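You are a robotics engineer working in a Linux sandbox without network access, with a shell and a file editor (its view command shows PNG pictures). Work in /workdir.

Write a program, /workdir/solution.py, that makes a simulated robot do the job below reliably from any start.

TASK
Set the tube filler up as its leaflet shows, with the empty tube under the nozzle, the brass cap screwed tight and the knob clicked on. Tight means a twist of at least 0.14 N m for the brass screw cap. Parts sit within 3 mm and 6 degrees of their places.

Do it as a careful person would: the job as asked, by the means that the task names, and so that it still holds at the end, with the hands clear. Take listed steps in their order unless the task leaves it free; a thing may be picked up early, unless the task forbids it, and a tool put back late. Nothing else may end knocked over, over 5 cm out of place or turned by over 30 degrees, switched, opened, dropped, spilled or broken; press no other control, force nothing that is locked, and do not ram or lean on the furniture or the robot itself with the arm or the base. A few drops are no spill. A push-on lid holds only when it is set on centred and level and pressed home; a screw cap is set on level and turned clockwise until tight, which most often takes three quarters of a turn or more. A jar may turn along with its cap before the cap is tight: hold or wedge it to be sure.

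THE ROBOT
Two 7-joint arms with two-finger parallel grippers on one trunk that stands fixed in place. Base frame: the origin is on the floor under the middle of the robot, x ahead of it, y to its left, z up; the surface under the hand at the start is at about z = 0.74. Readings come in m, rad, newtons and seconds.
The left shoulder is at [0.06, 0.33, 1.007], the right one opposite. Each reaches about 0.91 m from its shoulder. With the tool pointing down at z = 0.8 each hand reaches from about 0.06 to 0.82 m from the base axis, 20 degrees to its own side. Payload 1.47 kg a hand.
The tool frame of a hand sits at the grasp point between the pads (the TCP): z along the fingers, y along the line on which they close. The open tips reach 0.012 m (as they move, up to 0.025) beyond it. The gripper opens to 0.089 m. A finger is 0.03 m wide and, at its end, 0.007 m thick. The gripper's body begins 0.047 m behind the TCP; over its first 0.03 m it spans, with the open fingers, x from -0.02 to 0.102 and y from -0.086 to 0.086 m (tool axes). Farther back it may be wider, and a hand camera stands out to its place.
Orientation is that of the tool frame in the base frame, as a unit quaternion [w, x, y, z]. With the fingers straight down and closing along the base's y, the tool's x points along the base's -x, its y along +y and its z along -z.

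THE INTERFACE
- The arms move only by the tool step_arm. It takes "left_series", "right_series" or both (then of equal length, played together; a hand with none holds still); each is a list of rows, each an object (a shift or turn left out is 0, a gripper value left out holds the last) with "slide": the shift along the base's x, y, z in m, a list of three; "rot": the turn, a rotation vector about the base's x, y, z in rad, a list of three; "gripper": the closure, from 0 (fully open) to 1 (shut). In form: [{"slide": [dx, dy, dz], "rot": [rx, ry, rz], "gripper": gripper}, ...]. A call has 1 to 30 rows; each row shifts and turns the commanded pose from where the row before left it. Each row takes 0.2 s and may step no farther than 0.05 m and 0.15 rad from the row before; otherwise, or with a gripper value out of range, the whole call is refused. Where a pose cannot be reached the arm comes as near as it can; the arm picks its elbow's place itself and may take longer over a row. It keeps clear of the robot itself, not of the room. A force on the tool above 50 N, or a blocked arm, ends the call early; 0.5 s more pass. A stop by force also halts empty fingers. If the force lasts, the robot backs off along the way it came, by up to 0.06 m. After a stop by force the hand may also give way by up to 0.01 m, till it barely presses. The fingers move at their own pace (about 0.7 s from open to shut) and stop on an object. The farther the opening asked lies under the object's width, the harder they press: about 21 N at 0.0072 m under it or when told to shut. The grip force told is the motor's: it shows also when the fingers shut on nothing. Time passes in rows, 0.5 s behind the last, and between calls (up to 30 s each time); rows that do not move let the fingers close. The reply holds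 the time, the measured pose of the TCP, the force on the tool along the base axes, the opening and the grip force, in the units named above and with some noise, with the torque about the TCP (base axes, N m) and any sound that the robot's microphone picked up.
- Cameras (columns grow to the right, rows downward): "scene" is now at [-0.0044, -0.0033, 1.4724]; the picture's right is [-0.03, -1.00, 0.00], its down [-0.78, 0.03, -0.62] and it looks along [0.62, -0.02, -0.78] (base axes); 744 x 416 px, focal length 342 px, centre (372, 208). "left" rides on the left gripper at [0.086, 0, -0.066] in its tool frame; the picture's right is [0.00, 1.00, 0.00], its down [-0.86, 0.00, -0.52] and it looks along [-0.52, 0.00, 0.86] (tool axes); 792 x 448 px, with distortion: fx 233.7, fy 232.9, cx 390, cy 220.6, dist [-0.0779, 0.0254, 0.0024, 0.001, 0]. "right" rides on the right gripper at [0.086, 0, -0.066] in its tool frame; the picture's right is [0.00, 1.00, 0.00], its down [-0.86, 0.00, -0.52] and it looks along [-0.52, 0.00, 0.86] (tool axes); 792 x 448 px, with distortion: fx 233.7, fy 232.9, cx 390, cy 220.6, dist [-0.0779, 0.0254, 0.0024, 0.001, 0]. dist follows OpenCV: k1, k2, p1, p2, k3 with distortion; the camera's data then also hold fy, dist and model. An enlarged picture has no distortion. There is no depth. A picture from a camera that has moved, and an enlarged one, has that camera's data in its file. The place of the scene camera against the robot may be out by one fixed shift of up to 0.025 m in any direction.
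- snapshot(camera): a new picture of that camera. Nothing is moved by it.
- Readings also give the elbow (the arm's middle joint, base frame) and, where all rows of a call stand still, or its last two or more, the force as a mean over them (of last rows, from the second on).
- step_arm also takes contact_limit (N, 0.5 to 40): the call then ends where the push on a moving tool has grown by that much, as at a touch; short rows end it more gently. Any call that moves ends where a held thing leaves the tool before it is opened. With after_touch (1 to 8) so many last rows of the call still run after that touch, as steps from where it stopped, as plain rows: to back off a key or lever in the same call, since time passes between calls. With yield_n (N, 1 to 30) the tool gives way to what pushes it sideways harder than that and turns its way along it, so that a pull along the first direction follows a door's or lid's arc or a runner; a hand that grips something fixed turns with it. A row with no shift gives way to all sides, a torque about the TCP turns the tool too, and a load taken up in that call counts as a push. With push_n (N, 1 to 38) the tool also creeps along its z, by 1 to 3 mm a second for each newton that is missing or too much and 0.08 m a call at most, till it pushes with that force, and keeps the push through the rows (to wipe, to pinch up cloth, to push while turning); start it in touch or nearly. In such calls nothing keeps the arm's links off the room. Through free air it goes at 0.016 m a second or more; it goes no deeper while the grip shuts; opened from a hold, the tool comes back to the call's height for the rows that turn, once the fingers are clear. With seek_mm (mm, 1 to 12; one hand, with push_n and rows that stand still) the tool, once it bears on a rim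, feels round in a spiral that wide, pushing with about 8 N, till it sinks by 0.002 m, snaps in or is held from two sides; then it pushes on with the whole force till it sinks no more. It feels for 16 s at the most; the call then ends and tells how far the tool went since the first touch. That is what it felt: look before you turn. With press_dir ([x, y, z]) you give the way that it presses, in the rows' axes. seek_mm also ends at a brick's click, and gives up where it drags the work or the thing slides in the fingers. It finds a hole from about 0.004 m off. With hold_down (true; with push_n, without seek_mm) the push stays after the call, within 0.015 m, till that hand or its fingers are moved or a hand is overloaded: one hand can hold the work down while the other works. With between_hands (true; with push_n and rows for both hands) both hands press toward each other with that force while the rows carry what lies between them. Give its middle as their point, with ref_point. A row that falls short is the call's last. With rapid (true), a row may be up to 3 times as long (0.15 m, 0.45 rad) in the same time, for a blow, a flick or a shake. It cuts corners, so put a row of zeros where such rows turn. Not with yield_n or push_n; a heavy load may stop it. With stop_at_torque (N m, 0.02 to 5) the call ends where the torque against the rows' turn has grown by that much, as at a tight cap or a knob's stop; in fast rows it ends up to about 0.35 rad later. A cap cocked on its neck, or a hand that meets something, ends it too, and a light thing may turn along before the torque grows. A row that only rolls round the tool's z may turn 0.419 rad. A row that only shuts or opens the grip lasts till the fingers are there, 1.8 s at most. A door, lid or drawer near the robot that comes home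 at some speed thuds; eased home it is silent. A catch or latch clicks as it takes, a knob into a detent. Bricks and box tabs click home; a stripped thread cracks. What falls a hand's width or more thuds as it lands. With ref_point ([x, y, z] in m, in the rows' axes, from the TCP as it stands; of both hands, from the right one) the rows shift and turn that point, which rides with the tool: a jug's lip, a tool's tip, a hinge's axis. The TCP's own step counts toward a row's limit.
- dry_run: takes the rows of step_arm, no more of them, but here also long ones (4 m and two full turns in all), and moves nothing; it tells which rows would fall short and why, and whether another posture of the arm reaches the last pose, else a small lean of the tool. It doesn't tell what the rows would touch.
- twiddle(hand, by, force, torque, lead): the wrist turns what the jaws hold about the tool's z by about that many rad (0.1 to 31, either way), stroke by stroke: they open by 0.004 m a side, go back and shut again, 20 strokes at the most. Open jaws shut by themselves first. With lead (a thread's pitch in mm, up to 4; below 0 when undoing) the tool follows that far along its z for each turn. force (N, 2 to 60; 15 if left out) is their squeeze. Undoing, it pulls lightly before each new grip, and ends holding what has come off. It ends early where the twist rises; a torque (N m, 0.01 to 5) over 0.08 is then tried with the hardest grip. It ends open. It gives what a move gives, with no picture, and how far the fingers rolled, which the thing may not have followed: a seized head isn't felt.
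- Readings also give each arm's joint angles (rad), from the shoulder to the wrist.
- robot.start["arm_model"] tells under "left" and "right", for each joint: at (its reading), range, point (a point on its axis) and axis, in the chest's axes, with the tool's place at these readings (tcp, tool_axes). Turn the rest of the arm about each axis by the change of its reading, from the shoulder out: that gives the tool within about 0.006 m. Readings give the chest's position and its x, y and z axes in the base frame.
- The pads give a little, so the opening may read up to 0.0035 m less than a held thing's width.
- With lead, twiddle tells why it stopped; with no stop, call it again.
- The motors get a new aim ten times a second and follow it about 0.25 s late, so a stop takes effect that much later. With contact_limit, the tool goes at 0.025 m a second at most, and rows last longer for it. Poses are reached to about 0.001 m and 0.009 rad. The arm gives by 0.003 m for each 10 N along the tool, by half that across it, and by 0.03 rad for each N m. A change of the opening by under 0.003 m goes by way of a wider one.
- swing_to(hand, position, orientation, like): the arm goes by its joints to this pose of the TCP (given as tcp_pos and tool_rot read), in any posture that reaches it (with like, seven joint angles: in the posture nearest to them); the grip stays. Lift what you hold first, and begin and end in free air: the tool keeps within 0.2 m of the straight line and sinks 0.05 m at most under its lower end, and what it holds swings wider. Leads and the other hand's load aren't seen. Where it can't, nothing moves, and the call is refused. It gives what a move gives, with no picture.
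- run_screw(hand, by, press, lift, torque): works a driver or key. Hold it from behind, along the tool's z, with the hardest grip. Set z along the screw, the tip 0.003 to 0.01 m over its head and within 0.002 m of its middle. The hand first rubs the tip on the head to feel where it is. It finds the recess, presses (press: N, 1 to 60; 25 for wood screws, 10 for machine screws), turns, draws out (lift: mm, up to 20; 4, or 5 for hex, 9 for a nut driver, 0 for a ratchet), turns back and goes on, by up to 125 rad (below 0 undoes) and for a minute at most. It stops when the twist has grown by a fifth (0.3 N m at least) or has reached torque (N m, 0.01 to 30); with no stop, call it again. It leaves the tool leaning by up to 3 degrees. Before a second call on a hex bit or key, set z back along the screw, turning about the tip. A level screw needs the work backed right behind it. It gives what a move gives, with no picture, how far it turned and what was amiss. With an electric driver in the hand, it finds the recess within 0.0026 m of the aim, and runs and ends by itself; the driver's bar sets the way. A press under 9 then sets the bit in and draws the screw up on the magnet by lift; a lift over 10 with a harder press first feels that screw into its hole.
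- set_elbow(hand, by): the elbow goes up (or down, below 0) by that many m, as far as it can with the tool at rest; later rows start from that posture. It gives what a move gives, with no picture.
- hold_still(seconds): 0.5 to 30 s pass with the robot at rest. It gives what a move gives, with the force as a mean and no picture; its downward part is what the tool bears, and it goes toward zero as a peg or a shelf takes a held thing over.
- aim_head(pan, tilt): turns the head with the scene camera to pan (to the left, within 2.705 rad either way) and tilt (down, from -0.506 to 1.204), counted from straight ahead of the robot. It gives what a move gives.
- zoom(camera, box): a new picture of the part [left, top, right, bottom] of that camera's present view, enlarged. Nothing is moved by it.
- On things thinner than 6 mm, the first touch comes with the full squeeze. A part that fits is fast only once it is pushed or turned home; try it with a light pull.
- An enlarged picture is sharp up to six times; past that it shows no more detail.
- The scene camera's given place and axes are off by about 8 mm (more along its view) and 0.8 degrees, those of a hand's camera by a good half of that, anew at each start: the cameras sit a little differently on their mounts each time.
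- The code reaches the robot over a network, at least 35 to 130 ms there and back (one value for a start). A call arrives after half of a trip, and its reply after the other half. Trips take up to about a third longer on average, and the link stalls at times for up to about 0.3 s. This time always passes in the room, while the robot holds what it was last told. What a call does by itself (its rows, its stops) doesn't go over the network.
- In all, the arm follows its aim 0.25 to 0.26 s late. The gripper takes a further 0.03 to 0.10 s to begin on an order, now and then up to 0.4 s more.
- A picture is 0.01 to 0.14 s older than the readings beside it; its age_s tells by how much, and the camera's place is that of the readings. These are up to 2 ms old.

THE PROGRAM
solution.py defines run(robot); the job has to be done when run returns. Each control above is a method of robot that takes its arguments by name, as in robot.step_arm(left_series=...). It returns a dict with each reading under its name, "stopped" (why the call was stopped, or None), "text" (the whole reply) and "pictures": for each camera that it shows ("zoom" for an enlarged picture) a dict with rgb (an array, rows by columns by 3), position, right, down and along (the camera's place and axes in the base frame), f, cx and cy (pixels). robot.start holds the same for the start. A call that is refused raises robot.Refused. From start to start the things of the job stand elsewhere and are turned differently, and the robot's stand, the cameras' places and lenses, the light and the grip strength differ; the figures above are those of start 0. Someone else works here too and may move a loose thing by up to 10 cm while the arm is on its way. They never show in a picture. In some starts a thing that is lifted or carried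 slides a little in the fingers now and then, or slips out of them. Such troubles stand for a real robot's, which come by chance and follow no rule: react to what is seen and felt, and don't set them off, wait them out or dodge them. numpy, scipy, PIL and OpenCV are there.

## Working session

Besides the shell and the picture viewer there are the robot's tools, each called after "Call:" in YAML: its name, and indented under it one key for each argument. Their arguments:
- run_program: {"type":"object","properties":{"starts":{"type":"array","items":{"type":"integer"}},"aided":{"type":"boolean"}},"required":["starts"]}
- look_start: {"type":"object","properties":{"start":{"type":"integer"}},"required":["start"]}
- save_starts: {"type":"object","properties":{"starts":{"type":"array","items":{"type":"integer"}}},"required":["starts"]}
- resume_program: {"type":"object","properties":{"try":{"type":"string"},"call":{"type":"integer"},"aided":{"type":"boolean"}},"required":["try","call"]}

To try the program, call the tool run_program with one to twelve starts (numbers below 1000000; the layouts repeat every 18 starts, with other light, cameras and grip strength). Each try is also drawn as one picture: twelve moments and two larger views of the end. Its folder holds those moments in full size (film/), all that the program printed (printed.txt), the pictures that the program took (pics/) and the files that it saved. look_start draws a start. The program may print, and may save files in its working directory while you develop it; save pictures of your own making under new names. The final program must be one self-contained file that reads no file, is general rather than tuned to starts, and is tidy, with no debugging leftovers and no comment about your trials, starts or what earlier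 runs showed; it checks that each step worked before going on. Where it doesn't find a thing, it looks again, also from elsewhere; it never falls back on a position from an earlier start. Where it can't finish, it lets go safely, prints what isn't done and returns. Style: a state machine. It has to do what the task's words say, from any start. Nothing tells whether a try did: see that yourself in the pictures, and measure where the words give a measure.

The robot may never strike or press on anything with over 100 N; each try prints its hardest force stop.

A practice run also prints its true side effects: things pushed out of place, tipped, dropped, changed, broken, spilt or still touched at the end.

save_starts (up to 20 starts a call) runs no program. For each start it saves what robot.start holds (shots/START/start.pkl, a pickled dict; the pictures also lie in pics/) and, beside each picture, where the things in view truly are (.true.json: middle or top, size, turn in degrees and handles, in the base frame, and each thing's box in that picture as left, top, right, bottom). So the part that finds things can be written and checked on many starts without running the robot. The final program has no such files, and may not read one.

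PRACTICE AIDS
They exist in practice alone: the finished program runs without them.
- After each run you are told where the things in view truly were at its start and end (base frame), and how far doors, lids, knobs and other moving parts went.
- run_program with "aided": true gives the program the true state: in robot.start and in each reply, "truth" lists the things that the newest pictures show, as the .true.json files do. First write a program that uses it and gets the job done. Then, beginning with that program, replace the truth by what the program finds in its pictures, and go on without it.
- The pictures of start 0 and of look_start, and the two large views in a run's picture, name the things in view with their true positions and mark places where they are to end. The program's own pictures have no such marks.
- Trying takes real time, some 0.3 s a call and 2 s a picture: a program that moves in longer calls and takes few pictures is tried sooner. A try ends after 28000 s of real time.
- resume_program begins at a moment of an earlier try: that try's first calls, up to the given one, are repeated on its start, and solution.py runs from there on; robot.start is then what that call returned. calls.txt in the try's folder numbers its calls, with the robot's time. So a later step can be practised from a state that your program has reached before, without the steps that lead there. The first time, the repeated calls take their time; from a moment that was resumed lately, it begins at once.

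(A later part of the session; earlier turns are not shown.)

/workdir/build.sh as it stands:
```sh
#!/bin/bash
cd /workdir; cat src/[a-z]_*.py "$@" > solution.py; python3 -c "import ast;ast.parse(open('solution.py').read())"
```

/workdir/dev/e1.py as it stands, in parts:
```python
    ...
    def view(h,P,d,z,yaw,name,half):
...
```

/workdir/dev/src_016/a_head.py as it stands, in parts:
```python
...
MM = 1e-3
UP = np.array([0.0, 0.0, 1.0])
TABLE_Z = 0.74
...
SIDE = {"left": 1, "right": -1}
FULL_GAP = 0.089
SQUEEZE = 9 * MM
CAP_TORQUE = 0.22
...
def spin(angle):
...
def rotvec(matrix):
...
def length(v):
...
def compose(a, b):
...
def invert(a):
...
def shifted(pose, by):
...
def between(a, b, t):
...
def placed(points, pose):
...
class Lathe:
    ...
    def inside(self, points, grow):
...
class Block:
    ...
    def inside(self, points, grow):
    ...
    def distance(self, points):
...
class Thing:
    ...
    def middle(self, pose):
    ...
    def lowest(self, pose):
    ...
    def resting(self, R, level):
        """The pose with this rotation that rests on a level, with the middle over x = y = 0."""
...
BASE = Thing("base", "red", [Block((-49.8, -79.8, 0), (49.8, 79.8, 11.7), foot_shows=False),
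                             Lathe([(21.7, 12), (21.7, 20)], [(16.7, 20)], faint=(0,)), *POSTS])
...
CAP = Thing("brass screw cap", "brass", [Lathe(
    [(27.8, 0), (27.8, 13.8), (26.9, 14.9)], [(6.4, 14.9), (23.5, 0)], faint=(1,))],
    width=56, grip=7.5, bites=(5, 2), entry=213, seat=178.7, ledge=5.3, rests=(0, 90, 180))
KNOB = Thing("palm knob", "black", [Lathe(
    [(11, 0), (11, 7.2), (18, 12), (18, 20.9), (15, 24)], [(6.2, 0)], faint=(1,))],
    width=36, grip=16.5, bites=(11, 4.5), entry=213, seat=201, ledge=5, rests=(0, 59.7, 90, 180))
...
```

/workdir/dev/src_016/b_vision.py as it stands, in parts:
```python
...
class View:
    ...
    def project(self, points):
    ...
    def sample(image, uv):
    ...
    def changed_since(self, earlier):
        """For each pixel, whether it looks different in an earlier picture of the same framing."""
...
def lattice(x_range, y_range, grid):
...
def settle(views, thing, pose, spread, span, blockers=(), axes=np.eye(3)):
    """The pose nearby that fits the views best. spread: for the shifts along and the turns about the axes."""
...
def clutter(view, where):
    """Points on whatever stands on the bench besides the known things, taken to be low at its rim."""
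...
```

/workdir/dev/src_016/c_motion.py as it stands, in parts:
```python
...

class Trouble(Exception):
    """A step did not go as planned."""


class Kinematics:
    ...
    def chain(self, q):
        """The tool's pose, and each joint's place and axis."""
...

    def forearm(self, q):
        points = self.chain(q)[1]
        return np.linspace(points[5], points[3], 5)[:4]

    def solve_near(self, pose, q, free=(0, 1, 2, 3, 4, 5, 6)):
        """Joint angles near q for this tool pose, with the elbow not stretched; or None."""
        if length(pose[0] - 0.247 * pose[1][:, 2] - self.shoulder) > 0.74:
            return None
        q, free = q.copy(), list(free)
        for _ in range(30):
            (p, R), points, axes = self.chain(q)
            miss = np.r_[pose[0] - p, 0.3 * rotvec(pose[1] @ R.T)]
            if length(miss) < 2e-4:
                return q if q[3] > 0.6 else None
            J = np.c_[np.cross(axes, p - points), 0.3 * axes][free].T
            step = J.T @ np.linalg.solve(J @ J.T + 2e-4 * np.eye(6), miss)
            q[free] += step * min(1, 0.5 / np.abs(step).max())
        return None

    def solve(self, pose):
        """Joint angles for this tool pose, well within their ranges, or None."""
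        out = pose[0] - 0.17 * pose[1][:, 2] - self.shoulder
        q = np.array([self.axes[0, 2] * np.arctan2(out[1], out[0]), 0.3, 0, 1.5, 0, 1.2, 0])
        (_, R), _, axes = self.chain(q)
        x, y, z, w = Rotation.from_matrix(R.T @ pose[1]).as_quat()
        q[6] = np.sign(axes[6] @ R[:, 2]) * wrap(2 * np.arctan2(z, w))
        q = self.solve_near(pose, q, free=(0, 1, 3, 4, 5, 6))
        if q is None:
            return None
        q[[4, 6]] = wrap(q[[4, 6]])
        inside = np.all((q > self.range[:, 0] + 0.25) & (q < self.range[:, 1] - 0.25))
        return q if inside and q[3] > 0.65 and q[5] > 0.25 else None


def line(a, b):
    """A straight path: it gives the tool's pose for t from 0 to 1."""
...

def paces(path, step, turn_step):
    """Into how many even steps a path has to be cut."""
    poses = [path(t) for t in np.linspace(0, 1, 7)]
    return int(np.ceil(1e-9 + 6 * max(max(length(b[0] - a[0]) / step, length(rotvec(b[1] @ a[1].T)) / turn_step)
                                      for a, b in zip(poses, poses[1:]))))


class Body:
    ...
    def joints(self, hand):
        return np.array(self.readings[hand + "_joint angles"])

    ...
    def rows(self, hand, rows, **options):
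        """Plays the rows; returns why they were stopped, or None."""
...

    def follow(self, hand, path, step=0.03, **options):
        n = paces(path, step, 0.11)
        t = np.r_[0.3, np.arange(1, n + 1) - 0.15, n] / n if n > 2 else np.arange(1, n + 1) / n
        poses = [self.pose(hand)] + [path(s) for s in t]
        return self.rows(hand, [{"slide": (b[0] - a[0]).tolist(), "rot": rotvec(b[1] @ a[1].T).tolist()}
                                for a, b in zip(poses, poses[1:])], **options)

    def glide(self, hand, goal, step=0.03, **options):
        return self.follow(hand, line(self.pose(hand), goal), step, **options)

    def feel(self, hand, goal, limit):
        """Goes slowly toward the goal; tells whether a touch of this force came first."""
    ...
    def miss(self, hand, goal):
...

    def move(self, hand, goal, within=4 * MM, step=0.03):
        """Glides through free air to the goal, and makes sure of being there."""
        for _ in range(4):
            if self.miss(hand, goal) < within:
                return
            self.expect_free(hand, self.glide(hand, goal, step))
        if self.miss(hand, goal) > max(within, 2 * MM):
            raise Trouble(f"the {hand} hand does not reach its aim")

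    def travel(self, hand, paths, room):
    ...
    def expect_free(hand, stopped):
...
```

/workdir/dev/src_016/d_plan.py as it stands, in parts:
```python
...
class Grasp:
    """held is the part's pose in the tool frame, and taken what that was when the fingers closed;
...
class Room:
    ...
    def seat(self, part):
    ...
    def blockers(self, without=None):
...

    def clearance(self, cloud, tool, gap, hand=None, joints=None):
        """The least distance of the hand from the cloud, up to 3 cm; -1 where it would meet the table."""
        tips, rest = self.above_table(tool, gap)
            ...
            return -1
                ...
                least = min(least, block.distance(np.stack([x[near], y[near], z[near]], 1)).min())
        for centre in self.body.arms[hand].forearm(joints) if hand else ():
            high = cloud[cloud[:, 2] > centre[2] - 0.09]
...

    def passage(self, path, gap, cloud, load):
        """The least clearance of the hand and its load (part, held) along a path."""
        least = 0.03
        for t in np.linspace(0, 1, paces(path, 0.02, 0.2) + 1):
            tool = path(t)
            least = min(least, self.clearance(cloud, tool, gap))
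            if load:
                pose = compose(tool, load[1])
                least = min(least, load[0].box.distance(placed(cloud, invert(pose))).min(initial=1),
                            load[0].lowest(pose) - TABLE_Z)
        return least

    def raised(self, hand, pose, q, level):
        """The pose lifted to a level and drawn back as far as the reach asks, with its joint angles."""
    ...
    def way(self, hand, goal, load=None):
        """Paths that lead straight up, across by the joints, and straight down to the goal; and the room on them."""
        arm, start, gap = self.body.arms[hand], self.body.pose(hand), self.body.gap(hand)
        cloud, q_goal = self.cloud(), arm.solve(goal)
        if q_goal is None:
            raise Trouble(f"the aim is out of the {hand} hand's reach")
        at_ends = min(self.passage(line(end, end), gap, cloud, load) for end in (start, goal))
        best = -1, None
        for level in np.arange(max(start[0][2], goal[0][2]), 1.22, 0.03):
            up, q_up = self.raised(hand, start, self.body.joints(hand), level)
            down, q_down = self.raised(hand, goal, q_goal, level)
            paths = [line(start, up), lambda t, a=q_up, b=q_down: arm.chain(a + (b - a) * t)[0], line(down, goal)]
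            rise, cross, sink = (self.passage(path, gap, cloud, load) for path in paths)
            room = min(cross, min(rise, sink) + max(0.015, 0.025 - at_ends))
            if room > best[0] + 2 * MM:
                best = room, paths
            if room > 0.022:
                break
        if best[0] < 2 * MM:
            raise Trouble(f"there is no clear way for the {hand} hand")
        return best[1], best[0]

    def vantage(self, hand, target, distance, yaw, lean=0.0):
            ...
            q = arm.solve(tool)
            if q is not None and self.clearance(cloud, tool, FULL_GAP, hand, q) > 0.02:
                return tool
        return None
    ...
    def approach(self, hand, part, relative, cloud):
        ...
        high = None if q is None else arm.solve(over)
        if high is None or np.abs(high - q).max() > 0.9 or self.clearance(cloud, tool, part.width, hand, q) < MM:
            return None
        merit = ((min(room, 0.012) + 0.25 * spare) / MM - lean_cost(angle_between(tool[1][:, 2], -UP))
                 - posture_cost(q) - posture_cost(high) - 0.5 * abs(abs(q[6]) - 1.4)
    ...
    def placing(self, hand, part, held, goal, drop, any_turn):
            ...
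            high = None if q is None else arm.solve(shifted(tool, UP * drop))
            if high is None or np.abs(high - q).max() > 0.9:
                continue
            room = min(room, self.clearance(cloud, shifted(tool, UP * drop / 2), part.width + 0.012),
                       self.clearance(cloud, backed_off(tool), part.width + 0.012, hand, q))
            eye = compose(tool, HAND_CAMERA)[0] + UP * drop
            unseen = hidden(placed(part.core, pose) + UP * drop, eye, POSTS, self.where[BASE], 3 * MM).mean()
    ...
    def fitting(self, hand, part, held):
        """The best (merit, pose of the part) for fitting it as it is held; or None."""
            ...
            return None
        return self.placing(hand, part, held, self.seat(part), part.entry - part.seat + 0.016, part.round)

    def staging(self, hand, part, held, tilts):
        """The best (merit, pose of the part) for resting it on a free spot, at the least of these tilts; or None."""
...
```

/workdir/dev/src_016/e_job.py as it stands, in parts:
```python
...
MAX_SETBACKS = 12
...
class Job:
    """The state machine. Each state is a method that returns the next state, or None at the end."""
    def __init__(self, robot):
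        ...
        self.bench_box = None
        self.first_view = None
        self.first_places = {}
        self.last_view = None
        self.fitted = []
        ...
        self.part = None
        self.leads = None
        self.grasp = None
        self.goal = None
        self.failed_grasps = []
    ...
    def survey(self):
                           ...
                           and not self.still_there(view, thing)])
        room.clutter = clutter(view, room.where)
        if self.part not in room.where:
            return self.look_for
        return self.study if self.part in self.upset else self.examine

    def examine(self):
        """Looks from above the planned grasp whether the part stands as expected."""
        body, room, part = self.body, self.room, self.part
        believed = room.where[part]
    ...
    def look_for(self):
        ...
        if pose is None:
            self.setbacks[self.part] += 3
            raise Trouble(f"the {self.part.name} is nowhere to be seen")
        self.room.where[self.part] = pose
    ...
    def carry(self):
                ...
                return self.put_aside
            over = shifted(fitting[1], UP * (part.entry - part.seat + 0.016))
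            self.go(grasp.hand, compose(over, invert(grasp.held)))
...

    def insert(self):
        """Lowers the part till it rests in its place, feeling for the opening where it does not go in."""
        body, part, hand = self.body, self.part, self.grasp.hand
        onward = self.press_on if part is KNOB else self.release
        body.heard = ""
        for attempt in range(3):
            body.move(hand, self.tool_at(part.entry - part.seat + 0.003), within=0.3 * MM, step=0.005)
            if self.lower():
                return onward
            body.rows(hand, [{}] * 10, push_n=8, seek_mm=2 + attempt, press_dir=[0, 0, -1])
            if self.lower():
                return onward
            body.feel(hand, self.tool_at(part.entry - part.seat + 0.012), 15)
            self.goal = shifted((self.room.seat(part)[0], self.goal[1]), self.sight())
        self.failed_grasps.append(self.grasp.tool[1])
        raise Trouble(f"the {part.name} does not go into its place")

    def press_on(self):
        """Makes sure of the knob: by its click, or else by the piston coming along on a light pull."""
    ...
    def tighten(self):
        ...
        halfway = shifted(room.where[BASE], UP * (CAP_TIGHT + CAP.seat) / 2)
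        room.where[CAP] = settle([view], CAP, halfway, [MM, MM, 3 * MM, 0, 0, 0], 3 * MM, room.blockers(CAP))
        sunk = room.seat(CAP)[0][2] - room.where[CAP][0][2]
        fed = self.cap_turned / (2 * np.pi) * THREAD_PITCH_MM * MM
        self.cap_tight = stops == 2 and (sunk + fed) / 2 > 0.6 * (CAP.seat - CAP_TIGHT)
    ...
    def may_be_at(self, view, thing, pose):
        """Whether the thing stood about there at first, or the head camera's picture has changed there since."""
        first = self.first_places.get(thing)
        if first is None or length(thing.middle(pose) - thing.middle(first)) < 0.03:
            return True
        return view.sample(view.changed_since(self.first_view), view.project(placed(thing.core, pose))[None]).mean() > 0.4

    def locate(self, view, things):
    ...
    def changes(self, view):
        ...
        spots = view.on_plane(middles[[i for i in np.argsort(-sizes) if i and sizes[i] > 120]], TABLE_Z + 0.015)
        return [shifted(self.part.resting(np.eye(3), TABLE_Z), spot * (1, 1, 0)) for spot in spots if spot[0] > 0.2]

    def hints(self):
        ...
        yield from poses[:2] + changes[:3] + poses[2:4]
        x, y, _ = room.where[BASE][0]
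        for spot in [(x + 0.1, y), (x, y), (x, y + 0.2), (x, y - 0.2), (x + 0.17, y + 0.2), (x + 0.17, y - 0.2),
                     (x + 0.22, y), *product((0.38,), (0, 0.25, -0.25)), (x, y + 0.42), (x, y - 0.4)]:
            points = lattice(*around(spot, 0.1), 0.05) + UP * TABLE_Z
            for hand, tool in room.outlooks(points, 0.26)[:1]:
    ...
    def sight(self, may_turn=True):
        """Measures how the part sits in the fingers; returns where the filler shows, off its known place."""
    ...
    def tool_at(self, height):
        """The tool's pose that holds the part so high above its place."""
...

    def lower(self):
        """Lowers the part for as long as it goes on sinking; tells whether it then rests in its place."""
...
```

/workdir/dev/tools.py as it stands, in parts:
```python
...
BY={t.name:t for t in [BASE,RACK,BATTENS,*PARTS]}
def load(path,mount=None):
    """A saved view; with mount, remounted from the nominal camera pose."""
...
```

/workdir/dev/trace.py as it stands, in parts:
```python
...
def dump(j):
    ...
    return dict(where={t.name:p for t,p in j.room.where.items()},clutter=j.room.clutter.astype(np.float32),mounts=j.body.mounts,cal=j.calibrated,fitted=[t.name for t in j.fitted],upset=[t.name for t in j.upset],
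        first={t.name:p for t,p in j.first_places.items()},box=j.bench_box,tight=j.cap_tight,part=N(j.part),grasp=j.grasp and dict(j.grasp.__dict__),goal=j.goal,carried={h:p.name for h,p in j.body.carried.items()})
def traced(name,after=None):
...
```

```bash
cd /workdir && cat > /tmp/patch1.py <<'EOF'
import re
def sub(f,a,b,n=1):
    s=open(f).read(); assert s.count(a)>=1,(f,a); assert n!=1 or s.count(a)==1,(f,a,s.count(a)); open(f,'w').write(s.replace(a,b))
C,D,E='src/c_motion.py','src/d_plan.py','src/e_job.py'
# ---- motion
sub(C,'''        """Joint angles for this tool pose, well within their ranges, or None."""
        out = pose[0] - 0.17 * pose[1][:, 2] - self.shoulder
        q = np.array([self.axes[0, 2] * np.arctan2(out[1], out[0]), 0.3, 0, 1.5, 0, 1.2, 0])
''','''        """Joint angles for this tool pose, well within their ranges and not across the chest; or None."""
        out = pose[0] - 0.17 * pose[1][:, 2] - self.shoulder
        bearing = np.arctan2(out[1], out[0])
        if bearing * np.sign(self.shoulder[1]) < -1.1:
            return None
        q = np.array([self.axes[0, 2] * bearing, 0.3, 0, 1.5, 0, 1.2, 0])
''')
sub(C,'''    def forearm(self, q):
        points = self.chain(q)[1]
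        return np.linspace(points[5], points[3], 5)[:4]
''','''    def forearm(self, q):
        """Points along the forearm; none where there are no joint angles."""
        return () if q is None else np.linspace(*self.chain(q)[1][[5, 3]], 5)[:4]
''')
sub(C,'''def paces(path, step, turn_step):
    """Into how many even steps a path has to be cut."""
    poses = [path(t) for t in np.linspace(0, 1, 7)]
    return int(np.ceil(1e-9 + 6 * max(max(length(b[0] - a[0]) / step, length(rotvec(b[1] @ a[1].T)) / turn_step)
                                      for a, b in zip(poses, poses[1:]))))
''','''def strides(poses, step, turn_step):
    """How many steps it is from each pose to the next."""
    return [1e-9 + max(length(b[0] - a[0]) / step, length(rotvec(b[1] @ a[1].T)) / turn_step)
            for a, b in zip(poses, poses[1:])]


def paces(path, step, turn_step):
    """Into how many even steps a path has to be cut."""
    return int(np.ceil(8 * max(strides([path(t) for t in np.linspace(0, 1, 9)], step, turn_step))))


def stations(path):
    """Poses along a path, close enough together to check the room on it."""
    return [path(t) for t in np.linspace(0, 1, paces(path, 0.02, 0.2) + 1)]


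def through(poses):
    """A path through these poses at an even pace."""
    marks = np.cumsum([0] + strides(poses, STEP, TURN_STEP))

    def path(t):
        at = np.interp(t * marks[-1], marks, np.arange(len(poses)))
        i = min(int(at), len(poses) - 2)
        return between(poses[i], poses[i + 1], at - i)

    return path
''')
sub(C,'''class Trouble(Exception):''','''STEP, TURN_STEP = 0.03, 0.11


class Trouble(Exception):''')
sub(C,'''    def follow(self, hand, path, step=0.03, **options):
        n = paces(path, step, 0.11)''','''    def follow(self, hand, path, step=STEP, **options):
        n = paces(path, step, TURN_STEP)''')
sub(C,"def glide(self, hand, goal, step=0.03, **options):","def glide(self, hand, goal, step=STEP, **options):")
sub(C,'''    def move(self, hand, goal, within=4 * MM, step=0.03):
        """Glides through free air to the goal, and makes sure of being there."""
        for _ in range(4):
            if self.miss(hand, goal) < within:
                return
            self.expect_free(hand, self.glide(hand, goal, step))
        if self.miss(hand, goal) > max(within, 2 * MM):
            raise Trouble(f"the {hand} hand does not reach its aim")
''','''    def move(self, hand, goal):
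        """Glides through free air to the goal, and makes sure of being there."""
        for _ in range(4):
            if self.miss(hand, goal) < 4 * MM:
                return
            self.expect_free(hand, self.glide(hand, goal))
        raise Trouble(f"the {hand} hand does not reach its aim")
''')
# ---- planning
sub(D,'def clearance(self, cloud, tool, gap, hand=None, joints=None):','def clearance(self, cloud, tool, gap, forearm=()):')
sub(D,'        for centre in self.body.arms[hand].forearm(joints) if hand else ():','        for centre in forearm:')
sub(D,'''    def passage(self, path, gap, cloud, load):
        """The least clearance of the hand and its load (part, held) along a path."""
        least = 0.03
        for t in np.linspace(0, 1, paces(path, 0.02, 0.2) + 1):
            tool = path(t)
            least = min(least, self.clearance(cloud, tool, gap))
            if load:
                pose = compose(tool, load[1])
                least = min(least, load[0].box.distance(placed(cloud, invert(pose))).min(initial=1),
                            load[0].lowest(pose) - TABLE_Z)
        return least
''','''    def leeway(self, hand, tool, cloud, load):
        """The clearance of the arm and its load (part, held) at a tool pose."""
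        arm = self.body.arms[hand]
        wrist_low = tool[0][2] - WRIST * tool[1][2, 2] < TABLE_Z + 0.3
        least = self.clearance(cloud, tool, self.body.gap(hand), arm.forearm(arm.solve(tool)) if wrist_low else ())
        if load:
            part, pose = load[0], compose(tool, load[1])
            points = placed(cloud, invert(pose))
            least = min(least, part.lowest(pose) - TABLE_Z,
                        part.box.distance(points[part.box.inside(points, 0.03)]).min(initial=1))
        return least

    def passage(self, hand, path, cloud, load):
        return min(self.leeway(hand, tool, cloud, load) for tool in stations(path))

    def lowered(self, hand, path, floor, cloud, load):
        """The path let down toward a floor as far as the things below allow, with one hump at the most."""
        poses, levels = stations(path), []
        for p, R in poses:
            near, z = cloud[np.linalg.norm(cloud[:, :2] - p[:2], axis=1) < 0.4], p[2]
            while z > floor + 0.01 and self.leeway(hand, ((p[0], p[1], z - 0.015) * np.ones(3), R), near, load) > 0.025:
                z -= 0.015
            levels.append(z)
        levels = ndimage.grey_dilation(levels, structure=-0.04 * np.maximum(abs(np.arange(-8, 9)) - 1, 0))
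        levels = np.minimum(np.maximum.accumulate(levels), np.maximum.accumulate(levels[::-1])[::-1])
        return through([shifted(pose, UP * min(z - pose[0][2], 0)) for pose, z in zip(poses, levels)])
''')
sub(D,'''        """Paths that lead straight up, across by the joints, and straight down to the goal; and the room on them."""
        arm, start, gap = self.body.arms[hand], self.body.pose(hand), self.body.gap(hand)
        cloud, q_goal = self.cloud(), arm.solve(goal)
        if q_goal is None:
            raise Trouble(f"the aim is out of the {hand} hand's reach")
        at_ends = min(self.passage(line(end, end), gap, cloud, load) for end in (start, goal))
        best = -1, None
        for level in np.arange(max(start[0][2], goal[0][2]), 1.22, 0.03):
            up, q_up = self.raised(hand, start, self.body.joints(hand), level)
            down, q_down = self.raised(hand, goal, q_goal, level)
            paths = [line(start, up), lambda t, a=q_up, b=q_down: arm.chain(a + (b - a) * t)[0], line(down, goal)]
            rise, cross, sink = (self.passage(path, gap, cloud, load) for path in paths)
            room = min(cross, min(rise, sink) + max(0.015, 0.025 - at_ends))
            if room > best[0] + 2 * MM:
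                best = room, paths
            if room > 0.022:
                break
        if best[0] < 2 * MM:
            raise Trouble(f"there is no clear way for the {hand} hand")
        return best[1], best[0]
''','''        """Paths that lead straight up, across and straight down to the goal; and the room on them.

        A load is carried as low as the things on the bench allow."""
        arm, start = self.body.arms[hand], self.body.pose(hand)
        cloud, q_goal = self.cloud(), arm.solve(goal)
        if q_goal is None:
            raise Trouble(f"the aim is out of the {hand} hand's reach")
        at_ends = min(self.leeway(hand, end, cloud, load) for end in (start, goal))

        def by_way_of(across):
            paths = [line(start, across(0)), across, line(across(1), goal)]
            rise, cross, sink = (self.passage(hand, path, cloud, load) for path in paths)
            return paths, min(cross, min(rise, sink) + max(0.015, 0.025 - at_ends))

        paths, room = None, 0
        for level in np.arange(max(start[0][2], goal[0][2]), 1.22, 0.03):
            q_up = self.raised(hand, start, self.body.joints(hand), level)[1]
            q_down = self.raised(hand, goal, q_goal, level)[1]
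            higher = by_way_of(lambda t, a=q_up, b=q_down: arm.chain(a + (b - a) * t)[0])
            if higher[1] > room + 2 * MM:
                paths, room = higher
            if room > 0.022:
                break
        if not paths:
            raise Trouble(f"there is no clear way for the {hand} hand")
        if load:
            low = by_way_of(self.lowered(hand, paths[1], min(start[0][2], goal[0][2]), cloud, load))
            if low[1] > min(room - MM, 0.02):
                return low
        return paths, room
''')
sub(D,"self.clearance(cloud, tool, FULL_GAP, hand, q) > 0.02","self.clearance(cloud, tool, FULL_GAP, arm.forearm(q)) > 0.02")
sub(D,"        if high is None or np.abs(high - q).max() > 0.9 or self.clearance(cloud, tool, part.width, hand, q) < MM:\n            return None\n",
      "        if high is None or np.abs(high - q).max() > 0.9:\n            return None\n        if self.clearance(cloud, tool, part.width, arm.forearm(q)) < MM:\n            return None\n")
sub(D,"part.width + 0.012, hand, q))","part.width + 0.012, arm.forearm(q)))")
sub(D,"part.entry - part.seat + 0.016, part.round)","part.entry - part.seat + HOVER, part.round)")
sub(C,"pose[0] - 0.247 * pose[1][:, 2]","pose[0] - WRIST * pose[1][:, 2]")
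sub('src/a_head.py',"FULL_GAP = 0.089\n","WRIST = 0.247\nFULL_GAP = 0.089\nHOVER = 16 * MM\n")
# ---- job
sub(E,"UP * (part.entry - part.seat + 0.016))","UP * (part.entry - part.seat + HOVER))")
s=open(E).read(); a=s.index('    def insert(self):'); b=s.index('    def press_on(self):')
s=s[:a]+'''    def insert(self):
        """Lowers the part till it rests in its place; where it does not go in, feels round for the opening."""
        body, part, hand = self.body, self.part, self.grasp.hand
        body.heard = ""
        for radius in (1.6 * MM, 3 * MM):
            aim = self.goal
            beside = [shifted(aim, spin(k * np.pi / 3) @ (radius, 0, 0)) for k in range(6)]
            if self.probe(aim) or self.seek(radius) or any(self.probe(goal) for goal in beside):
                return self.press_on if part is KNOB else self.release
            body.feel(hand, self.tool_at(part.entry - part.seat + HOVER), 15)
            self.goal = shifted((self.room.seat(part)[0], aim[1]), self.sight())
        self.failed_grasps.append(self.grasp.tool[1])
        raise Trouble(f"the {part.name} does not go into its place")

'''+s[b:]
open(E,'w').write(s)
sub(E,'''    def lower(self):''','''    def probe(self, goal):
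        """Tries the part at this goal, from just above the opening."""
        self.goal = goal
        self.body.feel(self.grasp.hand, self.tool_at(self.part.entry - self.part.seat + 0.004), 8)
        return self.lower()

    def seek(self, radius):
        """Lets the part slide round on what it rests on, and lowers it again."""
        self.body.rows(self.grasp.hand, [{}] * 10, push_n=8, seek_mm=radius / MM, press_dir=[0, 0, -1])
        return self.lower()

    def lower(self):''')
sub(E,'''        room.where[CAP] = settle([view], CAP, halfway, [MM, MM, 3 * MM, 0, 0, 0], 3 * MM, room.blockers(CAP))
        sunk = room.seat(CAP)[0][2] - room.where[CAP][0][2]
''','''        seen = settle([view], CAP, halfway, [MM, MM, 3 * MM, 0, 0, 0], 3 * MM, room.blockers(CAP))
        sunk = room.seat(CAP)[0][2] - seen[0][2]
        room.where[CAP] = shifted(room.seat(CAP), -UP * sunk)
''')
sub(E,"        self.first_view = None\n        self.first_places = {}\n","        self.earlier_view = None\n        self.earlier_places = {}\n")
s=open(E).read().replace('self.first_view','self.earlier_view').replace('self.first_places','self.earlier_places'); open(E,'w').write(s)
sub(E,'''        room.clutter = clutter(view, room.where)
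        if self.part not in room.where:
            return self.look_for
        return self.study if self.part in self.upset else self.examine
''','''        room.clutter = clutter(view, room.where)
        if self.part not in room.where:
            return self.look_for
        if self.part in self.upset:
            return self.study
        self.earlier_view, self.earlier_places = view, dict(room.where)
        return self.examine
''')
sub(E,'''        """Whether the thing stood about there at first, or the head camera's picture has changed there since."""
        first = self.earlier_places.get(thing)
        if first is None or length(thing.middle(pose) - thing.middle(first)) < 0.03:
            return True
        return view.sample(view.changed_since(self.earlier_view), view.project(placed(thing.core, pose))[None]).mean() > 0.4
''','''        """Whether the thing stood about there earlier, or the head camera's picture has changed there since."""
        earlier = self.earlier_places.get(thing)
        if earlier is None or length(thing.middle(pose) - thing.middle(earlier)) < 0.03:
            return True
        uv = view.project(placed(thing.core, pose))
        return view.sample(view.changed_since(self.earlier_view), uv[None]).mean() > 0.4
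''')
sub(E,'''        return [shifted(self.part.resting(np.eye(3), TABLE_Z), spot * (1, 1, 0)) for spot in spots if spot[0] > 0.2]
''','''        clear_of_arms = spots[spots[:, 0] > 0.2 + 0.2 * abs(spots[:, 1])]
        return [shifted(self.part.resting(np.eye(3), TABLE_Z), spot * (1, 1, 0)) for spot in clear_of_arms]
''')
sub(E,'''        x, y, _ = room.where[BASE][0]
        for spot in [(x + 0.1, y), (x, y), (x, y + 0.2), (x, y - 0.2), (x + 0.17, y + 0.2), (x + 0.17, y - 0.2),
                     (x + 0.22, y), *product((0.38,), (0, 0.25, -0.25)), (x, y + 0.42), (x, y - 0.4)]:
''','''        behind = room.where[BASE][0] * (1, 1, 0) + (0.1, 0, 0)
        spots = behind + lattice((-0.4, 0.2), (-0.6, 0.8), 0.2) + (0.08, 0, 0)
        for spot in [behind, *sorted(spots[spots[:, 0] < 0.85], key=lambda s: length(s - behind))]:
''')
sub(E,'''            self.setbacks[self.part] += 3
''','''            self.leads = None
            self.setbacks[self.part] += MAX_SETBACKS // 3
''')
sub(E,'''        self.leads = None
        if self.body.carried and self.failed_state''','''        if self.failed_state in (self.study, self.look_for):
            self.room.where.pop(self.part, None)
        if self.body.carried and self.failed_state''')
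EOF
python3 /tmp/patch1.py && sed -i 's/j.first_places/j.earlier_places/' dev/trace.py && ./build.sh && python3 -c "import solution"
```

```text
(no output)
```

```bash
cd /workdir && python3 - <<'EOF'
s=open('src/e_job.py').read()
a='''        spots = behind + lattice((-0.4, 0.2), (-0.6, 0.8), 0.2) + (0.08, 0, 0)
        for spot in [behind, *sorted(spots[spots[:, 0] < 0.85], key=lambda s: length(s - behind))]:
'''
assert a in s
s=s.replace(a,'''        for spot in [behind, *sorted(lattice((0.32, 0.72), (-0.6, 0.8), 0.2), key=lambda s: length(s - behind))]:
''')
open('src/e_job.py','w').write(s)
s=open('src/d_plan.py').read()
a='''        for p, R in poses:
            near, z = cloud[np.linalg.norm(cloud[:, :2] - p[:2], axis=1) < 0.4], p[2]
            while z > floor + 0.01 and self.leeway(hand, ((p[0], p[1], z - 0.015) * np.ones(3), R), near, load) > 0.025:
                z -= 0.015
            levels.append(z)
'''
assert a in s
s=s.replace(a,'''        for pose in poses:
            while pose[0][2] > floor + 0.01 and self.leeway(hand, shifted(pose, -UP * 0.015), cloud, load) > 0.025:
                pose = shifted(pose, -UP * 0.015)
            levels.append(pose[0][2])
''')
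open('src/d_plan.py','w').write(s)
EOF
cat >> dev/tools.py <<'EOF'
def job_at(path):
    """A Job restored from a state file (no robot)."""
    st=pickle.load(open(path,'rb')); n=int(os.path.dirname(path).split('start')[1])
    class R: start=pickle.load(open(f'/workdir/shots/{n%18}/start.pkl','rb'))
    j=Job(R); j.room.where={BY[k]:p for k,p in st['where'].items()}; j.room.clutter=st['clutter'].astype(float); j.body.mounts=st['mounts']
    j.fitted=[BY[k] for k in st['fitted']]; j.part=BY.get(st['part']); j.goal=st['goal']; j.grasp=st['grasp'] and Grasp(**st['grasp']); j.body.readings=dict(R.start)
    return j
def put_hand(j,hand,tool,gap):
    x,y,z,w=Rotation.from_matrix(tool[1]).as_quat(); r=j.body.readings
    r[hand+'_tcp_pos']=tool[0]; r[hand+'_tool_rot']=[w,x,y,z]; r[hand+'_finger_gap']=gap; r[hand+'_joint angles']=j.body.arms[hand].solve(tool)
EOF
cat > /tmp/t11.py <<'EOF'
from dev.tools import *
for f in sorted(glob.glob('runs/016_start1[05]/state_*_carry.pkl')+glob.glob('runs/016_start8/state_*_carry.pkl')):
    j=job_at(f); g=j.grasp; p=j.part; put_hand(j,g.hand,shifted(g.tool,UP*.04),p.width)
    if j.body.readings[g.hand+'_joint angles'] is None: print(f,'no q'); continue
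    fi=j.room.fitting(g.hand,p,g.held)
    if fi: over=shifted(fi[1],UP*(p.entry-p.seat+HOVER))
    else: over=shifted(j.room.staging(g.hand,p,g.held,p.rests)[1],UP*.03)
    t0=time.time(); paths,room=j.room.way(g.hand,compose(over,invert(g.held)),(p,g.held)); t=time.time()-t0
    n=paces(paths[1],STEP,TURN_STEP); P=[paths[1](s) for s in np.arange(n+1)/n]
    print(f[9:-10],p.name[-6:],'t %.1f room %.0f'%(t,room*1000),'maxstep %.2f'%max(strides(P,.05,.15)),'start %.0f'%((p.lowest(compose(paths[0](0),g.held))-.74)*1000),[round((p.lowest(compose(q,g.held))-.74)*100) for q in P],'end %.0f'%((p.lowest(over)-.74)*1000))
EOF
python3 /tmp/t11.py
```

```text
start10/state_0053 socket t 0.2 room 30 maxstep 0.54 start 40 [4, 4, 6, 7, 9, 11, 13, 15, 15, 15] end 36
start10/state_0084 y tube t 0.2 room 25 maxstep 0.58 start 44 [7, 7, 7, 9, 12, 14, 15, 15, 15, 13] end 72
start10/state_0117 yoke t 0.1 room 26 maxstep 0.54 start 52 [10, 12, 14, 15, 15, 15, 15, 15, 15] end 136
start10/state_0173 nozzle t 0.2 room 30 maxstep 0.72 start 40 [6, 5, 4, 4, 4, 4, 4, 4, 4, 4, 4, 4, 4, 4, 4, 4, 4, 4, 4] end 30
start10/state_0202 nozzle t 0.2 room 22 maxstep 0.70 start 40 [5, 5, 5, 5, 5, 7, 8, 8, 8, 9, 11, 14, 15, 15, 16, 16, 15, 15] end 132
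start10/state_0235 barrel t 0.1 room 30 maxstep 0.58 start 40 [7, 8, 11, 13, 15, 15, 16, 16, 16] end 147
start10/state_0266 piston t 0.1 room 30 maxstep 0.59 start 40 [10, 13, 15, 18, 21, 22, 22, 22] end 200
start10/state_0299 piston t 0.2 room 25 maxstep 0.72 start 40 [8, 8, 8, 8, 8, 8, 8, 8, 8, 8, 8, 7, 7, 7, 6, 6, 5, 5, 4, 4, 4, 4, 4, 3, 4, 4, 4, 4, 4, 4] end 30
start10/state_0324 piston t 0.3 room 26 maxstep 0.71 start 40 [8, 8, 7, 7, 7, 6, 5, 5, 4, 3, 3, 3, 3, 3, 3, 3, 3, 3, 3, 3] end 30
start10/state_0353 piston t 0.3 room 29 maxstep 0.58 start 40 [5, 5, 5, 5, 6, 6, 6, 6, 6, 7, 9, 12, 15, 15, 18, 20, 22, 22, 22] end 200
start10/state_0386 ew cap t 0.2 room 30 maxstep 0.59 start 40 [5, 5, 6, 9, 11, 13, 15, 18, 20, 23, 25, 25, 25] end 229
start10/state_0448 m knob t 0.1 room 30 maxstep 0.54 start 40 [10, 13, 15, 18, 20, 22, 24, 25, 25] end 229
start15/state_0048 socket t 0.1 room 23 maxstep 0.55 start 40 [4, 4, 4, 5, 8, 10, 12, 13, 13, 13] end 36
start15/state_0084 socket t 0.4 room 26 maxstep 0.72 start 40 [4, 4, 4, 4, 6, 8, 9, 11, 13, 13, 14, 14, 14, 14, 14, 14, 14, 13] end 36
start15/state_0116 socket t 0.1 room 25 maxstep 0.65 start 56 [15, 15, 15, 14, 12, 10, 8, 5, 3] end 30
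start15/state_0148 socket t 0.4 room 28 maxstep 0.72 start 40 [4, 4, 6, 7, 7, 7, 8, 8, 9, 11, 11, 14, 15, 15, 15, 15, 15, 14, 15, 15, 13] end 36
start15/state_0182 y tube t 0.1 room 25 maxstep 0.58 start 44 [7, 7, 7, 9, 12, 14, 15, 15, 15, 13] end 72
start15/state_0215 yoke t 0.1 room 30 maxstep 0.54 start 52 [10, 12, 14, 15, 15, 15, 15, 15, 15] end 136
start15/state_0245 nozzle t 0.1 room 30 maxstep 0.66 start 40 [12, 14, 15, 15, 15, 15, 15, 15, 15] end 132
start15/state_0277 barrel t 0.1 room 30 maxstep 0.58 start 40 [4, 4, 4, 7, 10, 12, 15, 15, 16, 16, 16] end 147
start15/state_0308 piston t 0.2 room 30 maxstep 0.58 start 40 [5, 5, 5, 5, 5, 5, 5, 7, 9, 12, 14, 15, 18, 20, 21, 22, 22] end 200
start15/state_0341 ew cap t 0.1 room 30 maxstep 0.59 start 40 [10, 13, 15, 17, 20, 23, 24, 25, 24] end 229
start15/state_0402 m knob t 0.1 room 24 maxstep 0.45 start 40 [23, 25, 25, 25] end 229
start8/state_0049 socket t 0.2 room 27 maxstep 0.58 start 40 [4, 4, 5, 5, 5, 5, 6, 8, 10, 13, 14, 14, 14, 14] end 36
start8/state_0081 y tube t 0.1 room 25 maxstep 0.58 start 44 [7, 7, 7, 10, 12, 15, 15, 15, 15, 13] end 72
start8/state_0113 yoke t 0.1 room 26 maxstep 0.54 start 52 [10, 12, 14, 15, 15, 15, 15, 15, 15] end 136
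start8/state_0151 yoke t 0.1 room 25 maxstep 0.54 start 52 [10, 12, 14, 15, 15, 15, 15, 15, 15] end 136
start8/state_0183 nozzle t 0.1 room 30 maxstep 0.68 start 40 [4, 5, 5, 6, 9, 11, 14, 15, 15, 15, 15] end 132
start8/state_0214 barrel t 0.1 room 27 maxstep 0.56 start 40 [10, 10, 10, 10, 12, 15, 15, 16, 16, 16, 16] end 147
start8/state_0244 piston t 0.1 room 30 maxstep 0.48 start 40 [20, 22, 22, 22, 22] end 200
start8/state_0277 ew cap t 0.1 room 30 maxstep 0.57 start 40 [8, 11, 14, 16, 19, 21, 23, 24, 25, 25] end 229
start8/state_0339 m knob t 0.1 room 30 maxstep 0.57 start 40 [7, 10, 12, 15, 18, 20, 23, 24, 25, 25] end 229
```

```bash
cd /workdir && ./build.sh dev/trace.py
```

```text
(no output)
```

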